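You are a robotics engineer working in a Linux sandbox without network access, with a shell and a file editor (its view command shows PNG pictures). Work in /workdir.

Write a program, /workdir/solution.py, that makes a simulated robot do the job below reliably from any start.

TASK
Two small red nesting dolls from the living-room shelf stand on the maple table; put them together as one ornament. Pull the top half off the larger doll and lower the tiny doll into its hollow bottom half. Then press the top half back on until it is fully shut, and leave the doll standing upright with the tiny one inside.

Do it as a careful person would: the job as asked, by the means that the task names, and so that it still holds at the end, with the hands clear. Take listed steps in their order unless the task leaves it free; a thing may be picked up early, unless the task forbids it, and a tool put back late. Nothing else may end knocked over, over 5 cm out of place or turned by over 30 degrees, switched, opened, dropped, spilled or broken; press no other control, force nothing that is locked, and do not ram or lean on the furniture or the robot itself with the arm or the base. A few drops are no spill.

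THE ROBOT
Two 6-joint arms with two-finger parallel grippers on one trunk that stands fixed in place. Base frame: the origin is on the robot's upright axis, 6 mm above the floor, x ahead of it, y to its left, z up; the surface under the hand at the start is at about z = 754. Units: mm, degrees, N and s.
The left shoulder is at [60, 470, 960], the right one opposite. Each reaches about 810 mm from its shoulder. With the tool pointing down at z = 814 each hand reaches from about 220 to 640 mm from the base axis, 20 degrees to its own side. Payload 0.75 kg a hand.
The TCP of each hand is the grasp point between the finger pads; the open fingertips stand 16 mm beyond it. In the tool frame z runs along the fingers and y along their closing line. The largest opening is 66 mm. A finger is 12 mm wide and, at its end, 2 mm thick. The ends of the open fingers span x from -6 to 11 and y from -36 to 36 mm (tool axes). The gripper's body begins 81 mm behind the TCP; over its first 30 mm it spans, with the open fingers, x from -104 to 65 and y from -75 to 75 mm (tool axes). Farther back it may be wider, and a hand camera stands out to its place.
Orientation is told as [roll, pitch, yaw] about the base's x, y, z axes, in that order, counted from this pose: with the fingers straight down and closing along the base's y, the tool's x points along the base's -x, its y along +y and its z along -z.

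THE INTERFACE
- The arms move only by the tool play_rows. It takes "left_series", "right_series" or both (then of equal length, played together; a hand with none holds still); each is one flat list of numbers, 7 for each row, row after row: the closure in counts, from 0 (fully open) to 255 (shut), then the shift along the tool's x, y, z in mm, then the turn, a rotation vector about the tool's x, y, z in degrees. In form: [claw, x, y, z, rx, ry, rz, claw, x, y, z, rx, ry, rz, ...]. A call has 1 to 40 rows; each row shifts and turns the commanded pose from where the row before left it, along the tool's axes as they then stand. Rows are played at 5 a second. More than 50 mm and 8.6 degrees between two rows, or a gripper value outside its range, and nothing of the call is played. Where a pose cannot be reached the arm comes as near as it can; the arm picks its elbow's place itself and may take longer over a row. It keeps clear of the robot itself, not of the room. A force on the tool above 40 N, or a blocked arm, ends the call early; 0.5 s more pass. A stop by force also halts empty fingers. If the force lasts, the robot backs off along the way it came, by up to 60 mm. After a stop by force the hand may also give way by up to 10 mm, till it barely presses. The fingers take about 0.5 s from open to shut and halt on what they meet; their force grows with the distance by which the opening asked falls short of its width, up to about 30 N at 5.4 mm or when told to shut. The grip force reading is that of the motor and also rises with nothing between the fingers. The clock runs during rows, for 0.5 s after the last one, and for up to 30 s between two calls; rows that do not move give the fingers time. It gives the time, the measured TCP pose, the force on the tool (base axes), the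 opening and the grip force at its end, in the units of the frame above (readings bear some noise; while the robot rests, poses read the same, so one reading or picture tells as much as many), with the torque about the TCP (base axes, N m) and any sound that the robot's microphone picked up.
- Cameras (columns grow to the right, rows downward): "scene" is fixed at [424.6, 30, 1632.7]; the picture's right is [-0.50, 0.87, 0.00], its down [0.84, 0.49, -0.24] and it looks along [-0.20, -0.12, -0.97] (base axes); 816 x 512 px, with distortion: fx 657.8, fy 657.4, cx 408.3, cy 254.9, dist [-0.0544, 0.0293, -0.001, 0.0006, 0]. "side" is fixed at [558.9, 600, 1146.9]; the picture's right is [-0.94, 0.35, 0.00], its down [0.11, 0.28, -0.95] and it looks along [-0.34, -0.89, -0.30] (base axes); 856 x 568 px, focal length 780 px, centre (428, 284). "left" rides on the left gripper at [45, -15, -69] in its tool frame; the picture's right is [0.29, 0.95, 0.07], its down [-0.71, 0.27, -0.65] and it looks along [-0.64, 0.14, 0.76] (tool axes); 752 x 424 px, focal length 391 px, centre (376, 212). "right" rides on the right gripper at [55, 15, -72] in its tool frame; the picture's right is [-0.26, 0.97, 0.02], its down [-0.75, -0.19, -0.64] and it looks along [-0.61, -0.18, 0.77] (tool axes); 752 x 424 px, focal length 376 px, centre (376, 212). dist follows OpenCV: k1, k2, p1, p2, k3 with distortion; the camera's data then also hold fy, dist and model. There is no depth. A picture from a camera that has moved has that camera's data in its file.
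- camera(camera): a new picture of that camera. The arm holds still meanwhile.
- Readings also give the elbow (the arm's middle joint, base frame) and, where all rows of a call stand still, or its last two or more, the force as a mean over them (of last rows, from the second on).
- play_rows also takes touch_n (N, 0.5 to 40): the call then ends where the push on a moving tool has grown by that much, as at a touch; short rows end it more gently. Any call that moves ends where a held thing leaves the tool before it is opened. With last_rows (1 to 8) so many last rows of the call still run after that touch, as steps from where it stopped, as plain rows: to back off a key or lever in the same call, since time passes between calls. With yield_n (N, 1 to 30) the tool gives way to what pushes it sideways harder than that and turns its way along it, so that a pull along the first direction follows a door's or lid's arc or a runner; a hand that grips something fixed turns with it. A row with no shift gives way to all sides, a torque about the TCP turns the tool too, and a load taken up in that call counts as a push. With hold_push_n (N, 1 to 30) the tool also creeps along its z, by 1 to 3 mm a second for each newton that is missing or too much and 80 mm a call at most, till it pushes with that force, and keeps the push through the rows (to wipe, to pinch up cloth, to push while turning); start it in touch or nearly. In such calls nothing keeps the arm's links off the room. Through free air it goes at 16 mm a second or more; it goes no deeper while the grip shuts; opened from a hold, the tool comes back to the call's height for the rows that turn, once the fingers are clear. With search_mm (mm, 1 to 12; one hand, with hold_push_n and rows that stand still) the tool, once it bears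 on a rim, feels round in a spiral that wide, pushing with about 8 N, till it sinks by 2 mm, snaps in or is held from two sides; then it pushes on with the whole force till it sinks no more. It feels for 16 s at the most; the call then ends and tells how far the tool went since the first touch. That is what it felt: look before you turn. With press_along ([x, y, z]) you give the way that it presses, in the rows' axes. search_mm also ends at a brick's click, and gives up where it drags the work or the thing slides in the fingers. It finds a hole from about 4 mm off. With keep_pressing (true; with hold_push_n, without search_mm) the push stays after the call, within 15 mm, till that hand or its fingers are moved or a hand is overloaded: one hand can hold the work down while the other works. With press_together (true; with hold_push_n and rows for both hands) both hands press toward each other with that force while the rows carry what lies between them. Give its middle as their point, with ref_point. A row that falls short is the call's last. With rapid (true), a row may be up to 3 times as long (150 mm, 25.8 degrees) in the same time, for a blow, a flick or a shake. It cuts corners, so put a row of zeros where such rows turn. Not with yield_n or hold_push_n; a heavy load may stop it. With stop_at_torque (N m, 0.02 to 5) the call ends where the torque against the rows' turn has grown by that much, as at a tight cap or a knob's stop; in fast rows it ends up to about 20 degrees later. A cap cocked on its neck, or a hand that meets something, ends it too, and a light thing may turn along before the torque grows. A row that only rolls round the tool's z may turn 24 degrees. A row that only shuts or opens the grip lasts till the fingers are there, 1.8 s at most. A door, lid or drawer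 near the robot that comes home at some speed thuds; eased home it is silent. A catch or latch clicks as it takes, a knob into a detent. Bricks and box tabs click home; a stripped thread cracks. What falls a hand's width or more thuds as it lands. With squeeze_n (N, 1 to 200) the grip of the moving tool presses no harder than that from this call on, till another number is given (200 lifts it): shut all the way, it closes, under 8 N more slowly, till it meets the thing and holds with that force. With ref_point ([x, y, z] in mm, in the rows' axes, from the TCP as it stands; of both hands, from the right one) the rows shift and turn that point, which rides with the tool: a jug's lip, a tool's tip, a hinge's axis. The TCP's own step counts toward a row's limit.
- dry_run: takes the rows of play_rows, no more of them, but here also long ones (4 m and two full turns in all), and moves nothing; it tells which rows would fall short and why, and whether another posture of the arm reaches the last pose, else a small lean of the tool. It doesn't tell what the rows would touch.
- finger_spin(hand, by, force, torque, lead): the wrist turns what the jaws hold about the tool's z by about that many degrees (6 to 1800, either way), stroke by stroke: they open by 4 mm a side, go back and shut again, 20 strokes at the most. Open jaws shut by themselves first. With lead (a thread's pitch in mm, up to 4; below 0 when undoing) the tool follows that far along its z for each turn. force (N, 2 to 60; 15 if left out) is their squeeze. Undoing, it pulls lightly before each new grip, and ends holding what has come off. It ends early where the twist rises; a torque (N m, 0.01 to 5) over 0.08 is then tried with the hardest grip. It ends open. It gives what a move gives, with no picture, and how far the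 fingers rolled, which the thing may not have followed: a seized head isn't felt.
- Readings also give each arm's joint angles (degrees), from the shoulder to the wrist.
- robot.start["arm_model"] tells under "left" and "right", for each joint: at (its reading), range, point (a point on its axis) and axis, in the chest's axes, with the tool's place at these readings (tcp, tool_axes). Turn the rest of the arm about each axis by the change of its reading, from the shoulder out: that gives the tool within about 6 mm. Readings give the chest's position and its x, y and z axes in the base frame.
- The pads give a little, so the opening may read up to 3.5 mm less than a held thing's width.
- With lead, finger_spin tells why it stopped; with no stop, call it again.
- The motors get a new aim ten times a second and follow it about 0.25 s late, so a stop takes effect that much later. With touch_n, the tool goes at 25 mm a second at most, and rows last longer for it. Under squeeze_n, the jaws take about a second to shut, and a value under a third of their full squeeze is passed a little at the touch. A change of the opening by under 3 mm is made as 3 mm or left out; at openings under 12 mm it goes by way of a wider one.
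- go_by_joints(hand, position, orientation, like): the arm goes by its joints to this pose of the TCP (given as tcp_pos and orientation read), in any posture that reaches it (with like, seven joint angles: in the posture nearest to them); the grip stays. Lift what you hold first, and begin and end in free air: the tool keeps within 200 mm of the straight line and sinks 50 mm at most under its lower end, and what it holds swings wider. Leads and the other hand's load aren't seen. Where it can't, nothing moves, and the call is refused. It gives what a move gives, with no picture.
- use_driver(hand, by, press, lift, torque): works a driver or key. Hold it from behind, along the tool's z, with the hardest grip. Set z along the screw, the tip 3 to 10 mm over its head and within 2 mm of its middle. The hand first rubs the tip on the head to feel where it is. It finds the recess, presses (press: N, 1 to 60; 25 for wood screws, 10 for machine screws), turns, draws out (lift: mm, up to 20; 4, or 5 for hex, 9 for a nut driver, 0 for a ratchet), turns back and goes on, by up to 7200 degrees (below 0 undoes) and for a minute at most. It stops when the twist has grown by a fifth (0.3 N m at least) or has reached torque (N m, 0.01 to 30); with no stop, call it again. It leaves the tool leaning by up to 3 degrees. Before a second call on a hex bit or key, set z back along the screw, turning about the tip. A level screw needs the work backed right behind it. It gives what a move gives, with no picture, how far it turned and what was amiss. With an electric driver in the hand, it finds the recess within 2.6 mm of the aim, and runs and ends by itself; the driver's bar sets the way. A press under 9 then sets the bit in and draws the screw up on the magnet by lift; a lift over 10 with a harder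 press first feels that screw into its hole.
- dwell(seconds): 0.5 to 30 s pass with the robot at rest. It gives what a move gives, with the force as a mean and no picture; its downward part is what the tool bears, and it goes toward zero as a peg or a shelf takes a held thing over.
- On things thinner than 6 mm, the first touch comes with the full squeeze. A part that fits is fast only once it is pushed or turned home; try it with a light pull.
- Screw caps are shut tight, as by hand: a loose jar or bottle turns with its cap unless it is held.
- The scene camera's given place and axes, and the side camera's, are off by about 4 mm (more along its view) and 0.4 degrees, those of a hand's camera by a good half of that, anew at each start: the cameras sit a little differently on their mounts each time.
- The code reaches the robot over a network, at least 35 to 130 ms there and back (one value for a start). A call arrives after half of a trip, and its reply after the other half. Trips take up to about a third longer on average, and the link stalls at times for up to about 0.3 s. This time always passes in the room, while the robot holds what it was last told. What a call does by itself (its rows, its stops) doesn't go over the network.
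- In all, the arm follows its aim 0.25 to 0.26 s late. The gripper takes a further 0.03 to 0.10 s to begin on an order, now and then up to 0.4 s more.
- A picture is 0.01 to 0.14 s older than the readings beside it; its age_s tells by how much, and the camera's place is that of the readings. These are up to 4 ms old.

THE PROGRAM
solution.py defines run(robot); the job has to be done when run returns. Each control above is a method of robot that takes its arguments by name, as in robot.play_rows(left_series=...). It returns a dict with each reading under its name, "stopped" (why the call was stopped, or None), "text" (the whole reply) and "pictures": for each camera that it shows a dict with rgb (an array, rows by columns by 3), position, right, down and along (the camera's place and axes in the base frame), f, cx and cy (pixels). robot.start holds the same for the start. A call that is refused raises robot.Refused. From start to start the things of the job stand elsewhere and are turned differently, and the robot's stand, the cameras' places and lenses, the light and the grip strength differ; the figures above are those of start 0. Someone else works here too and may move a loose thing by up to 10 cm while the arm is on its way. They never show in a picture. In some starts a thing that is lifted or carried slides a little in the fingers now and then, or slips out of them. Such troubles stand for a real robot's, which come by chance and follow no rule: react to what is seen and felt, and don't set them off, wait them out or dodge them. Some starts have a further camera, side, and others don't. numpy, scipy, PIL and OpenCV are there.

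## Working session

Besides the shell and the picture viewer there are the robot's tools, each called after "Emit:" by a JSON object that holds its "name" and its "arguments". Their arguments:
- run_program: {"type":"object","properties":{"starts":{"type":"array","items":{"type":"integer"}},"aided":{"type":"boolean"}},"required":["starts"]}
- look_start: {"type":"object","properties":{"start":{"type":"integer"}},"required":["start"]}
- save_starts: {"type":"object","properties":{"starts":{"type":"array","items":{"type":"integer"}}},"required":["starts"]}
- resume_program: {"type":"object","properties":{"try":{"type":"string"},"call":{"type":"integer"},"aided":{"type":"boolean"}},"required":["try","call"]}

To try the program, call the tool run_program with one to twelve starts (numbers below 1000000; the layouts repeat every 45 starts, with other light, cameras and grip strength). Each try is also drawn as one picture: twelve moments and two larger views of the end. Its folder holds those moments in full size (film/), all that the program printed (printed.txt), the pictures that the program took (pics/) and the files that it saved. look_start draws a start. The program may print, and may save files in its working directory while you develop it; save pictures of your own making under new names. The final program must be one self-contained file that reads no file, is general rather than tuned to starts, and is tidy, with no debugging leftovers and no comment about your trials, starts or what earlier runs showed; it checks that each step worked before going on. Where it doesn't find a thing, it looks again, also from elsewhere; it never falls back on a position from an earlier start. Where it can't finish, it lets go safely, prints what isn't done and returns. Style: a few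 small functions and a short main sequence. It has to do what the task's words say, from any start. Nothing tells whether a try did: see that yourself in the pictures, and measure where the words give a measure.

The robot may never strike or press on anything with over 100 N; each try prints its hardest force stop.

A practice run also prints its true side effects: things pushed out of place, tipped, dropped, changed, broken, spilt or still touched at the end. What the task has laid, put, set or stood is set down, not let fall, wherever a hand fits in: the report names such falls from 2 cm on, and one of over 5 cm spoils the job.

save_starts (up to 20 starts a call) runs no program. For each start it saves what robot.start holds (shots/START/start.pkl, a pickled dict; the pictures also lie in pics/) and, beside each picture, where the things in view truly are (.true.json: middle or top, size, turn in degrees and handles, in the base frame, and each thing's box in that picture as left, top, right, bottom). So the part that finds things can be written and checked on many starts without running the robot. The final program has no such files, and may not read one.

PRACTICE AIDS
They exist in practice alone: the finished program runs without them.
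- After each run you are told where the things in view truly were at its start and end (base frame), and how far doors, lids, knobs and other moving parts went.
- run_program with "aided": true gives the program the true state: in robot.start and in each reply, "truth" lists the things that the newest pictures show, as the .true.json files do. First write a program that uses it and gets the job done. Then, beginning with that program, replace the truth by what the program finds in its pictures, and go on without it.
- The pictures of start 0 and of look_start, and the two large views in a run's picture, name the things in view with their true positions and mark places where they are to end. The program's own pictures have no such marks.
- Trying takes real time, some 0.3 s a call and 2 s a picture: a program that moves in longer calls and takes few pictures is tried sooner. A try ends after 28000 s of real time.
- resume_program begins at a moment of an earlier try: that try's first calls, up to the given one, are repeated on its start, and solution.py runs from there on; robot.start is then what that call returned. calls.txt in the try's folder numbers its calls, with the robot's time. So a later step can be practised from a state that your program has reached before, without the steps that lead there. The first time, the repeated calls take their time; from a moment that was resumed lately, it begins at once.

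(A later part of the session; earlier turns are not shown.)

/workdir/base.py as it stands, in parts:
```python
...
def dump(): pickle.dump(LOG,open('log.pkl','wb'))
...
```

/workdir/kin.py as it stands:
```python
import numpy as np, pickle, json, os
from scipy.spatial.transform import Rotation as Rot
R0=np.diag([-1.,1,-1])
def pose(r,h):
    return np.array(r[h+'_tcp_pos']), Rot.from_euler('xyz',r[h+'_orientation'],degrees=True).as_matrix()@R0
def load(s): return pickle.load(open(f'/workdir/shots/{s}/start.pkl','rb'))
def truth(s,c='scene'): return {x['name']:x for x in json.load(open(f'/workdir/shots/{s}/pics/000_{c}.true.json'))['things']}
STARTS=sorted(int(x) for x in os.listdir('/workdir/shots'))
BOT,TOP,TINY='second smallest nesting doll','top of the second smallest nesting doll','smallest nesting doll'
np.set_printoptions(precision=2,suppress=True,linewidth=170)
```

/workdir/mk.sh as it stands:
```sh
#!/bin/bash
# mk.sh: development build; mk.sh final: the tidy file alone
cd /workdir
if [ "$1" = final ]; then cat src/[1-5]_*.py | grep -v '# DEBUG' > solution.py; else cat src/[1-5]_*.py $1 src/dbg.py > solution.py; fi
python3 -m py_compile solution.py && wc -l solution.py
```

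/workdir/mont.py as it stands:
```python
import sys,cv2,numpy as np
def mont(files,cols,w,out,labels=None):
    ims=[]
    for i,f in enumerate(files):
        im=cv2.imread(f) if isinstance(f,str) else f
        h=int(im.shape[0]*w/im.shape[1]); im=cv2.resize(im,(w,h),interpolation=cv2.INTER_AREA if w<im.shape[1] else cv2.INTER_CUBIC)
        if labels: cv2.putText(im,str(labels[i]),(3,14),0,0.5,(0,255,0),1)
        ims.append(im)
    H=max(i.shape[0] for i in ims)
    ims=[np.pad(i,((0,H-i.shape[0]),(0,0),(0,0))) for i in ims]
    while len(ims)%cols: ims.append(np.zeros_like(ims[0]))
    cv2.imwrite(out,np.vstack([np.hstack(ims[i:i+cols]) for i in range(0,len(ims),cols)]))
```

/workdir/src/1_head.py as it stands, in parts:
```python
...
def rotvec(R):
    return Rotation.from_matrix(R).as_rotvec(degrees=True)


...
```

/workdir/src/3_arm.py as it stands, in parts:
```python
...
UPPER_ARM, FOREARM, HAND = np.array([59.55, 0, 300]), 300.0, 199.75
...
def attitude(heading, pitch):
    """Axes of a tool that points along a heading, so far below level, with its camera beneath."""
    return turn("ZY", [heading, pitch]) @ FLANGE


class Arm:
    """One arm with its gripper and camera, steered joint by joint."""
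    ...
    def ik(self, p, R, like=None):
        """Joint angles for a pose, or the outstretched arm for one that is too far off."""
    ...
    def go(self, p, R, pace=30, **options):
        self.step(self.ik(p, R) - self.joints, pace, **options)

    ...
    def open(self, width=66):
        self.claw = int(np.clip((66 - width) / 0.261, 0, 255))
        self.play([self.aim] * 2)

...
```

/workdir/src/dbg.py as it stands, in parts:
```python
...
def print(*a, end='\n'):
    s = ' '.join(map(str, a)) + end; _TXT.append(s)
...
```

View /workdir/runs/028_start2/film.png

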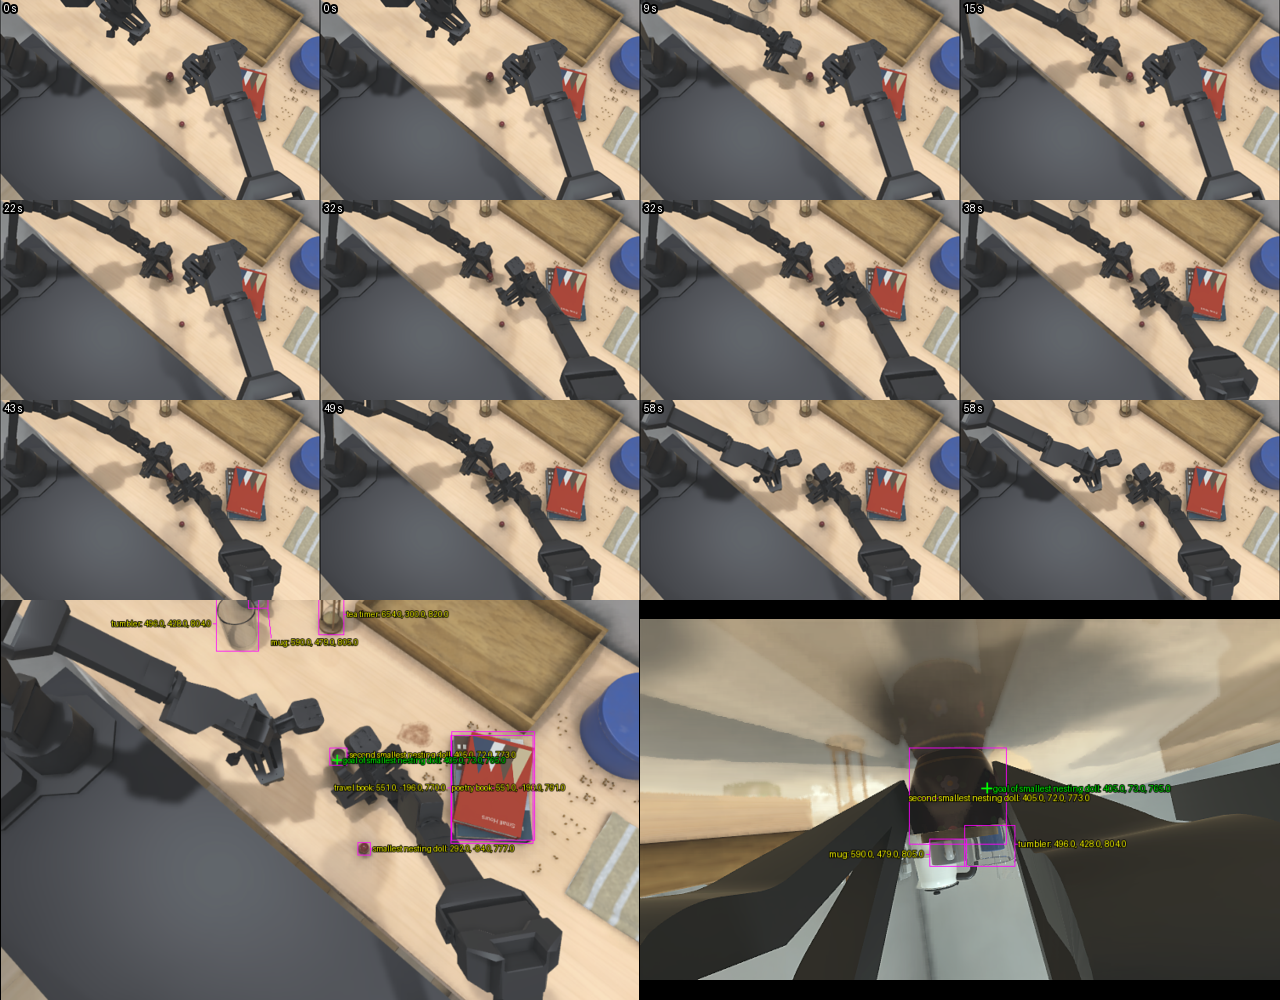

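```bash
cd /workdir && grep -n -A22 'take right tiny' runs/028_start0/log.txt | cut -c1-150; python3 -c "
from kin import *
s=load(0)
for k in ('left','right'):
    m=s['arm_model'][k]
    print(k,[(j['range']) for j in m['joints']] if 'joints' in m else m)
"
```

```text
68: > take right tiny doll 0
69-      . r 74.7 [355.2 -60.0 839.2] lead [ 0.2 -1.6  0.2 -0.0 -0.1  0.1] w 65.7 F [ 7 15 -9]
70-      . r 76.8 [ 263.2 -120.2  850.6] lead [ 0.4 -1.2  0.1  0.8 -0.1 -0.5] w 65.7 F [ 5 15 -7]
71-      . pic 14 sec[479, -5, 769]/0 sma[337, -116, 774]/0 top[416, -58, 771]/0
72-      . fit tiny doll 0.82 [ 326.6 -111.7  748.0] moved [-16.8   6.8  -7.7] tilt [1.4 0.6] H 59.0
73-      . r 78.4 [ 262.1 -119.9  851.1] lead [ 0.2 -1.1 -0.0  0.8 -0.1 -0.7] w 38.8 F [ 2 12 -5]
74-      . r 80.4 [ 278.3 -115.5  816.8] lead [ 0.8  4.3 -0.2 -6.5  0.3  7.6] w 38.8 F [  0 -11   6]
75-      . r 81.8 [ 276.6 -118.6  815.0] lead [ 0.9  4.9  0.5 -9.0  0.2 10.4] w 38.8 F [0 1 1]
76-      . r 83.3 [ 277.1 -116.4  818.5] lead [  0.9   5.7   0.7 -10.1  -0.0  11.7] w 38.8 F [1 1 5]
77-      . r 84.9 [ 276.7 -116.0  818.3] lead [  1.0   6.4   0.6 -11.3  -0.1  13.1] w 38.8 F [1 0 5]
78-      . r 86.3 [ 277.8 -116.5  819.1] lead [  1.2   7.1   0.6 -12.5   0.2  14.3] w 38.8 F [1 4 6]
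79-      . r 87.9 [ 277.6 -116.9  818.9] lead [  1.3   7.8   0.7 -13.9   0.1  16.1] w 38.8 F [1 0 6]
80-      . r 89.2 [ 278.3 -116.4  819.1] lead [  1.4   8.4   0.6 -14.6   0.3  16.9] w 38.8 F [1 3 6]
81-      . r 90.8 [ 278.3 -115.8  819.1] lead [  1.5   9.0   0.7 -15.8   0.3  18.4] w 38.8 F [1 3 6]
82-      . r 92.1 [ 277.3 -116.9  819.0] lead [  1.5   9.6   0.8 -17.6  -0.0  20.3] w 38.8 F [1 2 5]
83-      . r 93.6 [ 276.8 -115.5  817.8] lead [  1.7  10.2   1.0 -19.3   0.2  22.4] w 38.8 F [0 4 5]
84-      . r 95.2 [ 277.4 -115.9  819.1] lead [  1.7  10.8   0.9 -19.9   0.2  23.2] w 38.8 F [2 4 6]
85-      . r 96.5 [ 276.7 -115.8  818.5] lead [  1.8  11.5   0.9 -21.3   0.2  24.8] w 38.8 F [1 4 6]
86-      . pic 15 sec[479, -5, 769]/0 sma[287, -172, 774]/0 top[416, -58, 771]/0
87-      . fit tiny doll 0.00 [ 326.6 -111.7  748.0] moved [0.0 0.0 0.0] tilt [1.4 0.6] H 59.0
88-not done: the right camera does not show the tiny doll where it should be
left {'at': [53.64, 25.53, 0.0, 60.07, 0.1, 95.14, 53.45], 'range': [[-175.0, 175.0], [-104.0, 70.0], [0.0, 0.0], [2.0, 178.0], [-175.0, 175.0], [-105.0, 126.0], [-175.0, 175.0]], 'point': [[60.0, 470.0, -48.1], [60.0, 470.0, 0.0], [60.0, 470.0, 0.0], [168.5, 322.6, 245.0], [286.7, 162.0, 260.4], [345.8, 81.7, 268.0], [344.9, 82.7, 163.3]], 'axis': [[0.0, 0.0, -1.0], [0.8054, 0.5928, 0.0], [0.0, 0.0, 0.0], [0.8054, 0.5928, 0.0], [-0.591, 0.803, -0.0767], [0.8054, 0.5927, -0.0017], [0.0091, -0.0095, 0.9999]], 'slides': [False, False, False, False, False, False, False], 'tcp': [344.1, 83.6, 68.3], 'tool_axes': [[-1.0, 0.0027, 0.0083], [0.0028, 1.0, 0.0094], [-0.0083, 0.0095, -0.9999]]}
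right {'at': [59.82, 10.45, 0.0, 73.18, 0.0, 96.98, 59.82], 'range': [[-175.0, 175.0], [-104.0, 70.0], [0.0, 0.0], [2.0, 178.0], [-175.0, 175.0], [-105.0, 126.0], [-175.0, 175.0]], 'point': [[60.0, -470.0, -48.0], [60.0, -470.0, 0.0], [60.0, -470.0, 0.0], [116.8, -372.3, 284.2], [216.7, -200.5, 306.4], [266.7, -114.6, 317.5], [266.1, -115.6, 212.8]], 'axis': [[0.0, 0.0, 1.0], [-0.8645, 0.5027, 0.0], [0.0, 0.0, 0.0], [-0.8645, 0.5027, 0.0], [0.4996, 0.8591, 0.111], [-0.8645, 0.5027, -0.0001], [-0.0053, -0.0093, -0.9999]], 'slides': [False, False, False, False, False, False, False], 'tcp': [265.7, -116.5, 117.8], 'tool_axes': [[-1.0, 0.0008, 0.0045], [0.0008, 1.0, -0.0093], [-0.0045, -0.0093, -0.9999]]}
```

```bash
cd /workdir && cat > x_dry.py <<'EOF'

def run(robot):
    arm = Arm(robot, "right"); out = []
    arm.go(np.array([330, -200, 880.]), attitude(30, 50))
    at, axes = arm.aim
    for x in (260, 300, 340):
        for y in (-250, -170, -90, 0):
            for h in (-60, -30, 0, 30, 60):
                R = attitude(h, 44); p = np.array([x, y, 785.])
                rows = [0, *(axes.T @ (p - at)).round(1).tolist(), *rotvec(axes.T @ R).round(1).tolist()]
                r = robot.dry_run(right_series=rows)
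                out.append((x, y, h, (p - HAND * R[:, 2]).round(), arm.ik(p, R).round(), {k: v for k, v in r.items() if k != 'pictures'}))
    import pickle; pickle.dump(out, open('dry.pkl', 'wb'))
EOF
./mk.sh x_dry.py
```

```text
762 solution.py
```

Emit:
{"name": "run_program", "arguments": {"starts": [0], "aided": true}}

```text
start 0: the program ran to its end; ended at 10 s after 61 calls; force stops 0; side effects: none; picture: runs/029_start0/film.png
truly, at the start (base frame, mm): second smallest nesting doll middle [480.0, -5.0, 769.0], turned 69.0 degrees; smallest nesting doll middle [337.0, -116.0, 774.0], turned 68.0 degrees; top of the second smallest nesting doll middle [480.0, -5.0, 797.0], turned 69.0 degrees; tumbler middle [672.0, 242.0, 800.0], turned 128.0 degrees
truly, at the end (base frame, mm): second smallest nesting doll middle [480.0, -5.0, 769.0], turned 69.0 degrees; smallest nesting doll middle [337.0, -116.0, 774.0], turned 68.0 degrees; top of the second smallest nesting doll middle [480.0, -5.0, 797.0], turned 69.0 degrees; poetry book middle [628.0, -303.0, 787.0], turned 65.0 degrees; travel book middle [628.0, -303.0, 766.0], turned 77.0 degrees; tumbler middle [672.0, 242.0, 800.0], turned 128.0 degrees
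```

```bash
cd /workdir && python3 -c "
import pickle,numpy as np
D=pickle.load(open('runs/029_start0/dry.pkl','rb'))
print(D[0][5])
import re
for x,y,h,w,q,r in D:
    t=r['text'].replace('\n',' ')
    if 'short' in t and 'no row' not in t.lower(): print(x,y,h,w,q,t[:150])
" | cut -c1-420 | head -50
```

```text
{'stopped': None, 'text': "right hand would fall short: row 1 (row 1: the arm would meet the robot's body; short by 10.0 mm and 6.0 degrees; no clear posture reaches the last pose from here; it does with the tool turned by [-5.0, 9.0, -11.0] degrees about the base axes)", 'right hand would fall short': "row 1 (row 1: the arm would meet the robot's body; short by 10.0 mm and 6.0 degrees; no clear posture reaches the l
260 -250 -60 [ 188. -126.  924.] [ 70.  33. 116. -36.  69. 155.] right hand would fall short: row 1 (row 1: the arm would meet the robot's body; short by 10.0 mm and 6.0 degrees; no clear posture reaches the last po
260 -250 -30 [ 136. -178.  924.] [ 75.  27. 131. -58.  55. 154.] right hand would fall short: row 1 (row 1: the arm would meet the robot's body; short by 20.0 mm and 9.0 degrees; no clear posture reaches the last po
260 -250 0 [ 116. -250.  924.] [ 76.  21. 147. -93.  44. 163.] right hand would fall short: row 1 (row 1: the arm would meet the robot's body; short by 40.0 mm and 9.0 degrees; no clear posture reaches the last po
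260 -250 30 [ 136. -322.  924.] [  63.   19.  159. -146.   44.  178.] right hand would fall short: row 1 (row 1: the arm would meet the robot's body; short by 30.0 mm and 1.0 degrees; no clear posture reaches the last po
260 -250 60 [ 188. -374.  924.] [  37.   19.  160.  156.   45. -179.] right hand would fall short: row 1 (row 1: joint 6 at its end (1 is at the shoulder); short by 74.0 mm and 17.0 degrees; no clear posture reaches the 
260 -170 -60 [188. -46. 924.] [ 73.  41.  97. -32.  79. 150.] right hand would fall short: row 1 (row 1: the arm would meet the robot's body; short by 8.0 mm and 6.0 degrees; no clear posture reaches the last pos
260 -170 -30 [136. -98. 924.] [ 79.  34. 113. -50.  63. 145.] right hand would fall short: row 1 (row 1: the arm would meet the robot's body; short by 19.0 mm and 9.0 degrees; no clear posture reaches the last po
260 -170 0 [ 116. -170.  924.] [ 79.  27. 130. -78.  46. 148.] right hand would fall short: row 1 (row 1: the arm would meet the robot's body; short by 38.0 mm and 9.0 degrees; no clear posture reaches the last po
260 -170 30 [ 136. -242.  924.] [  72.   22.  144. -127.   37.  165.] right hand would fall short: row 1 (row 1: the arm would meet the robot's body; short by 29.0 mm and 1.0 degrees; no clear posture reaches the last po
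260 -170 60 [ 188. -294.  924.] [  54.   21.  149.  172.   36. -178.] right hand would fall short: row 1 (row 1: joint 6 at its end (1 is at the shoulder); short by 43.0 mm and 11.0 degrees; no clear posture reaches the 
260 -90 -60 [188.  34. 924.] [ 76.  53.  72. -30.  91. 145.] right hand would fall short: row 1 (row 1: the arm would meet the robot's body; short by 9.0 mm and 5.0 degrees; no clear posture reaches the last pos
260 -90 -30 [136. -18. 924.] [ 81.  43.  93. -45.  71. 136.] right hand would fall short: row 1 (row 1: the arm would meet the robot's body; short by 25.0 mm and 9.0 degrees; no clear posture reaches the last po
260 -90 0 [116. -90. 924.] [ 82.  34. 112. -67.  50. 135.] right hand would fall short: row 1 (row 1: the arm would meet the robot's body; short by 49.0 mm and 9.0 degrees; no clear posture reaches the last po
260 -90 30 [ 136. -162.  924.] [  76.   28.  128. -108.   33.  147.] right hand would fall short: row 1 (row 1: the arm would meet the robot's body; short by 37.0 mm and 1.0 degrees; no clear posture reaches the last po
260 -90 60 [ 188. -214.  924.] [  63.   25.  134. -174.   26.  177.] right hand would fall short: row 1 (row 1: the arm would meet the robot's body; short by 9.0 mm and 2.0 degrees; no clear posture reaches the last pos
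260 0 -60 [188. 124. 924.] [ 78.  81.  13. -33. 119. 130.] right hand would fall short: row 1 (row 1: joint 2 at its end (1 is at the shoulder); short by 11.0 mm and 4.0 degrees; no clear posture reaches the l
260 0 -30 [136.  72. 924.] [ 82.  58.  62. -42.  84. 126.] right hand would fall short: row 1 (row 1: the arm would meet the robot's body; short by 35.0 mm and 9.0 degrees; no clear posture reaches the last po
260 0 0 [116.   0. 924.] [ 83.  45.  88. -58.  57. 121.] right hand would fall short: row 1 (row 1: the arm would meet the robot's body; short by 66.0 mm and 8.0 degrees; no clear posture reaches the last po
260 0 30 [136. -72. 924.] [ 79.  37. 107. -86.  33. 124.] right hand would fall short: row 1 (row 1: the arm would meet the robot's body; short by 52.0 mm and 1.0 degrees; no clear posture reaches the last po
260 0 60 [ 188. -124.  924.] [  70.   33.  116. -154.   16.  161.] right hand would fall short: row 1 (row 1: the arm would meet the robot's body; short by 12.0 mm and 2.0 degrees; no clear posture reaches the last po
300 -250 60 [ 228. -374.  924.] [  30.   20.  153.  146.   40. -175.] right hand would fall short: row 1 (row 1: joint 6 at its end (1 is at the shoulder); short by 73.0 mm and 18.0 degrees; another posture of the arm re
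300 -170 60 [ 228. -294.  924.] [  46.   22.  143.  161.   32. -174.] right hand would fall short: row 1 (row 1: joint 6 at its end (1 is at the shoulder); short by 53.0 mm and 15.0 degrees; another posture of the arm re
300 -90 60 [ 228. -214.  924.] [  57.   27.  130.  174.   23. -177.] right hand would fall short: row 1 (row 1: joint 6 at its end (1 is at the shoulder); short by 33.0 mm and 7.0 degrees; another posture of the arm rea
300 0 -60 [228. 124. 924.] [ 74.  81.  13. -35. 117. 127.] right hand would fall short: row 1 (row 1: joint 2 at its end (1 is at the shoulder); short by 16.0 mm and 6.0 degrees; no clear posture reaches the l
340 -250 60 [ 268. -374.  924.] [  25.   22.  146.  136.   37. -168.] right hand would fall short: row 1 (row 1: joint 4, 6 at its end (1 is at the shoulder); short by 70.0 mm and 18.0 degrees; another posture of the arm
340 -170 60 [ 268. -294.  924.] [  40.   24.  137.  150.   29. -167.] right hand would fall short: row 1 (row 1: joint 4, 6 at its end (1 is at the shoulder); short by 57.0 mm and 15.0 degrees; another posture of the arm
340 -90 60 [ 268. -214.  924.] [  51.   29.  125.  161.   21. -169.] right hand would fall short: row 1 (row 1: joint 4, 6 at its end (1 is at the shoulder); short by 37.0 mm and 8.0 degrees; another posture of the arm 
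340 0 -60 [268. 124. 924.] [ 71.  81.  13. -37. 115. 124.] right hand would fall short: row 1 (row 1: joint 2 at its end (1 is at the shoulder); short by 22.0 mm and 8.0 degrees; no clear posture reaches the l
340 0 60 [ 268. -124.  924.] [  59.   36.  107.  176.   10. -176.] right hand would fall short: row 1 (row 1: joint 4, 6 at its end (1 is at the shoulder); short by 8.0 mm and 2.0 degrees; another posture of the arm r
```

```bash
cd /workdir && python3 ov.py 28.5@36,37,46,47,72,73 28.2@12,13
```

```text
(no output)
```

View /workdir/pics/m.png

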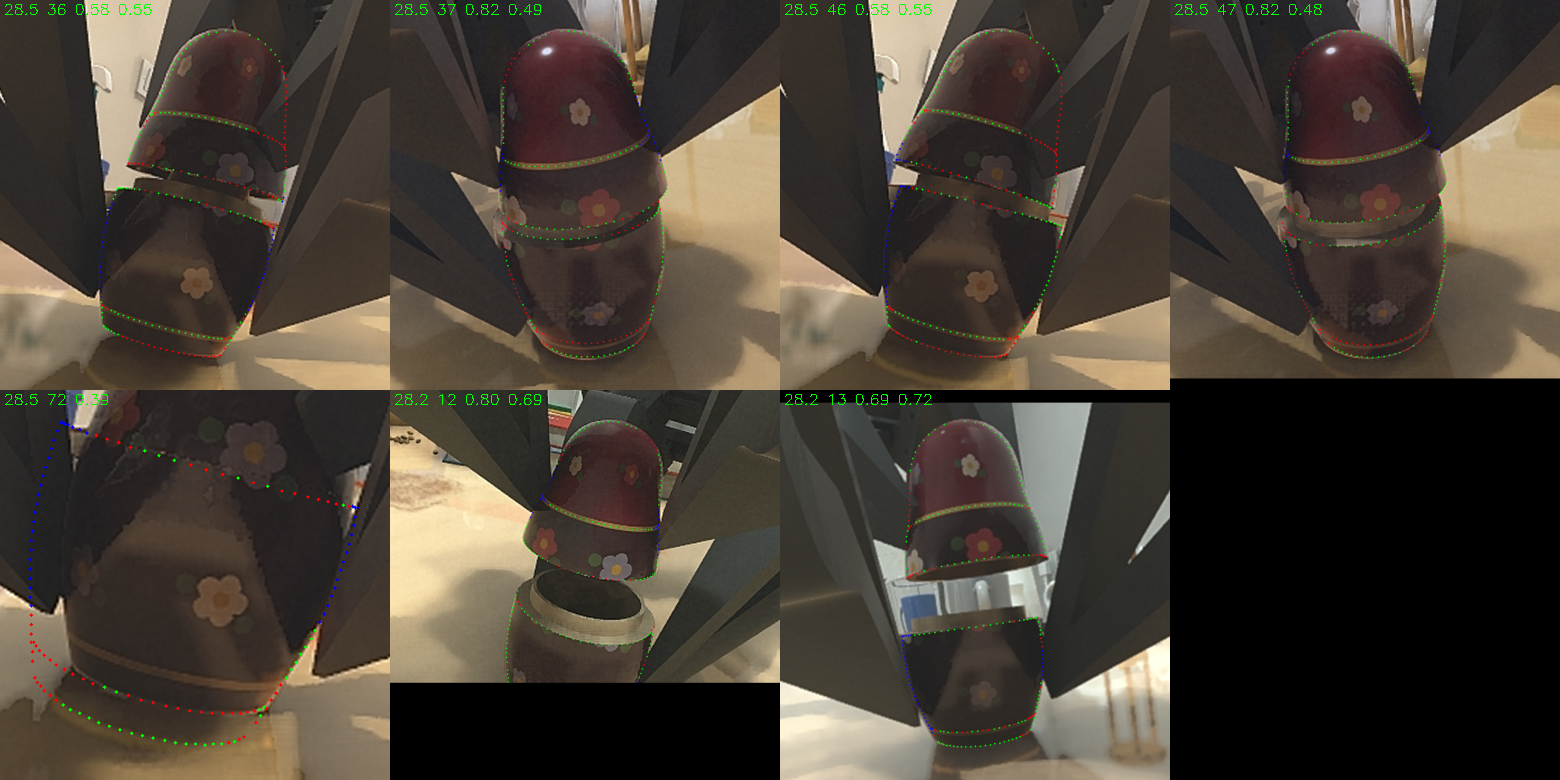

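```bash
cd /workdir && cat kin.py | head -40; cat mont.py; python3 - <<'EOF'
from kin import *
from mont import mont
import cv2,json
mont([load(s)['pictures']['scene']['rgb'][...,::-1].copy() for s in (21,33,39)],3,520,'pics/m.png',['21','33','39'])
t=json.load(open('shots/21/pics/000_scene.true.json'));print(str(t)[:900])
EOF
```

```text
import numpy as np, pickle, json, os
from scipy.spatial.transform import Rotation as Rot
R0=np.diag([-1.,1,-1])
def pose(r,h):
    return np.array(r[h+'_tcp_pos']), Rot.from_euler('xyz',r[h+'_orientation'],degrees=True).as_matrix()@R0
def load(s): return pickle.load(open(f'/workdir/shots/{s}/start.pkl','rb'))
def truth(s,c='scene'): return {x['name']:x for x in json.load(open(f'/workdir/shots/{s}/pics/000_{c}.true.json'))['things']}
STARTS=sorted(int(x) for x in os.listdir('/workdir/shots'))
BOT,TOP,TINY='second smallest nesting doll','top of the second smallest nesting doll','smallest nesting doll'
np.set_printoptions(precision=2,suppress=True,linewidth=170)
import sys,cv2,numpy as np
def mont(files,cols,w,out,labels=None):
    ims=[]
    for i,f in enumerate(files):
        im=cv2.imread(f) if isinstance(f,str) else f
        h=int(im.shape[0]*w/im.shape[1]); im=cv2.resize(im,(w,h),interpolation=cv2.INTER_AREA if w<im.shape[1] else cv2.INTER_CUBIC)
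        if labels: cv2.putText(im,str(labels[i]),(3,14),0,0.5,(0,255,0),1)
        ims.append(im)
    H=max(i.shape[0] for i in ims)
    ims=[np.pad(i,((0,H-i.shape[0]),(0,0),(0,0))) for i in ims]
    while len(ims)%cols: ims.append(np.zeros_like(ims[0]))
    cv2.imwrite(out,np.vstack([np.hstack(ims[i:i+cols]) for i in range(0,len(ims),cols)]))
{'time_s': 0.0, 'things': [{'name': 'second smallest nesting doll', 'centre': [524.0, -723.0, 777.0], 'size': [34.0, 34.0, 30.0], 'yaw': 52.0, 'tilt': 0, 'foot_top_z': [762.0, 792.0], 'box': [346, 230, 368, 247]}, {'name': 'smallest nesting doll', 'centre': [461.0, -798.0, 781.0], 'size': [23.0, 23.0, 39.0], 'yaw': 155.0, 'tilt': 0, 'foot_top_z': [762.0, 801.0], 'box': [393, 182, 408, 199]}, {'name': 'top of the second smallest nesting doll', 'centre': [524.0, -723.0, 805.0], 'size': [34.0, 34.0, 33.0], 'yaw': 52.0, 'tilt': 0, 'foot_top_z': [789.0, 821.0], 'box': [344, 222, 367, 245]}]}
```

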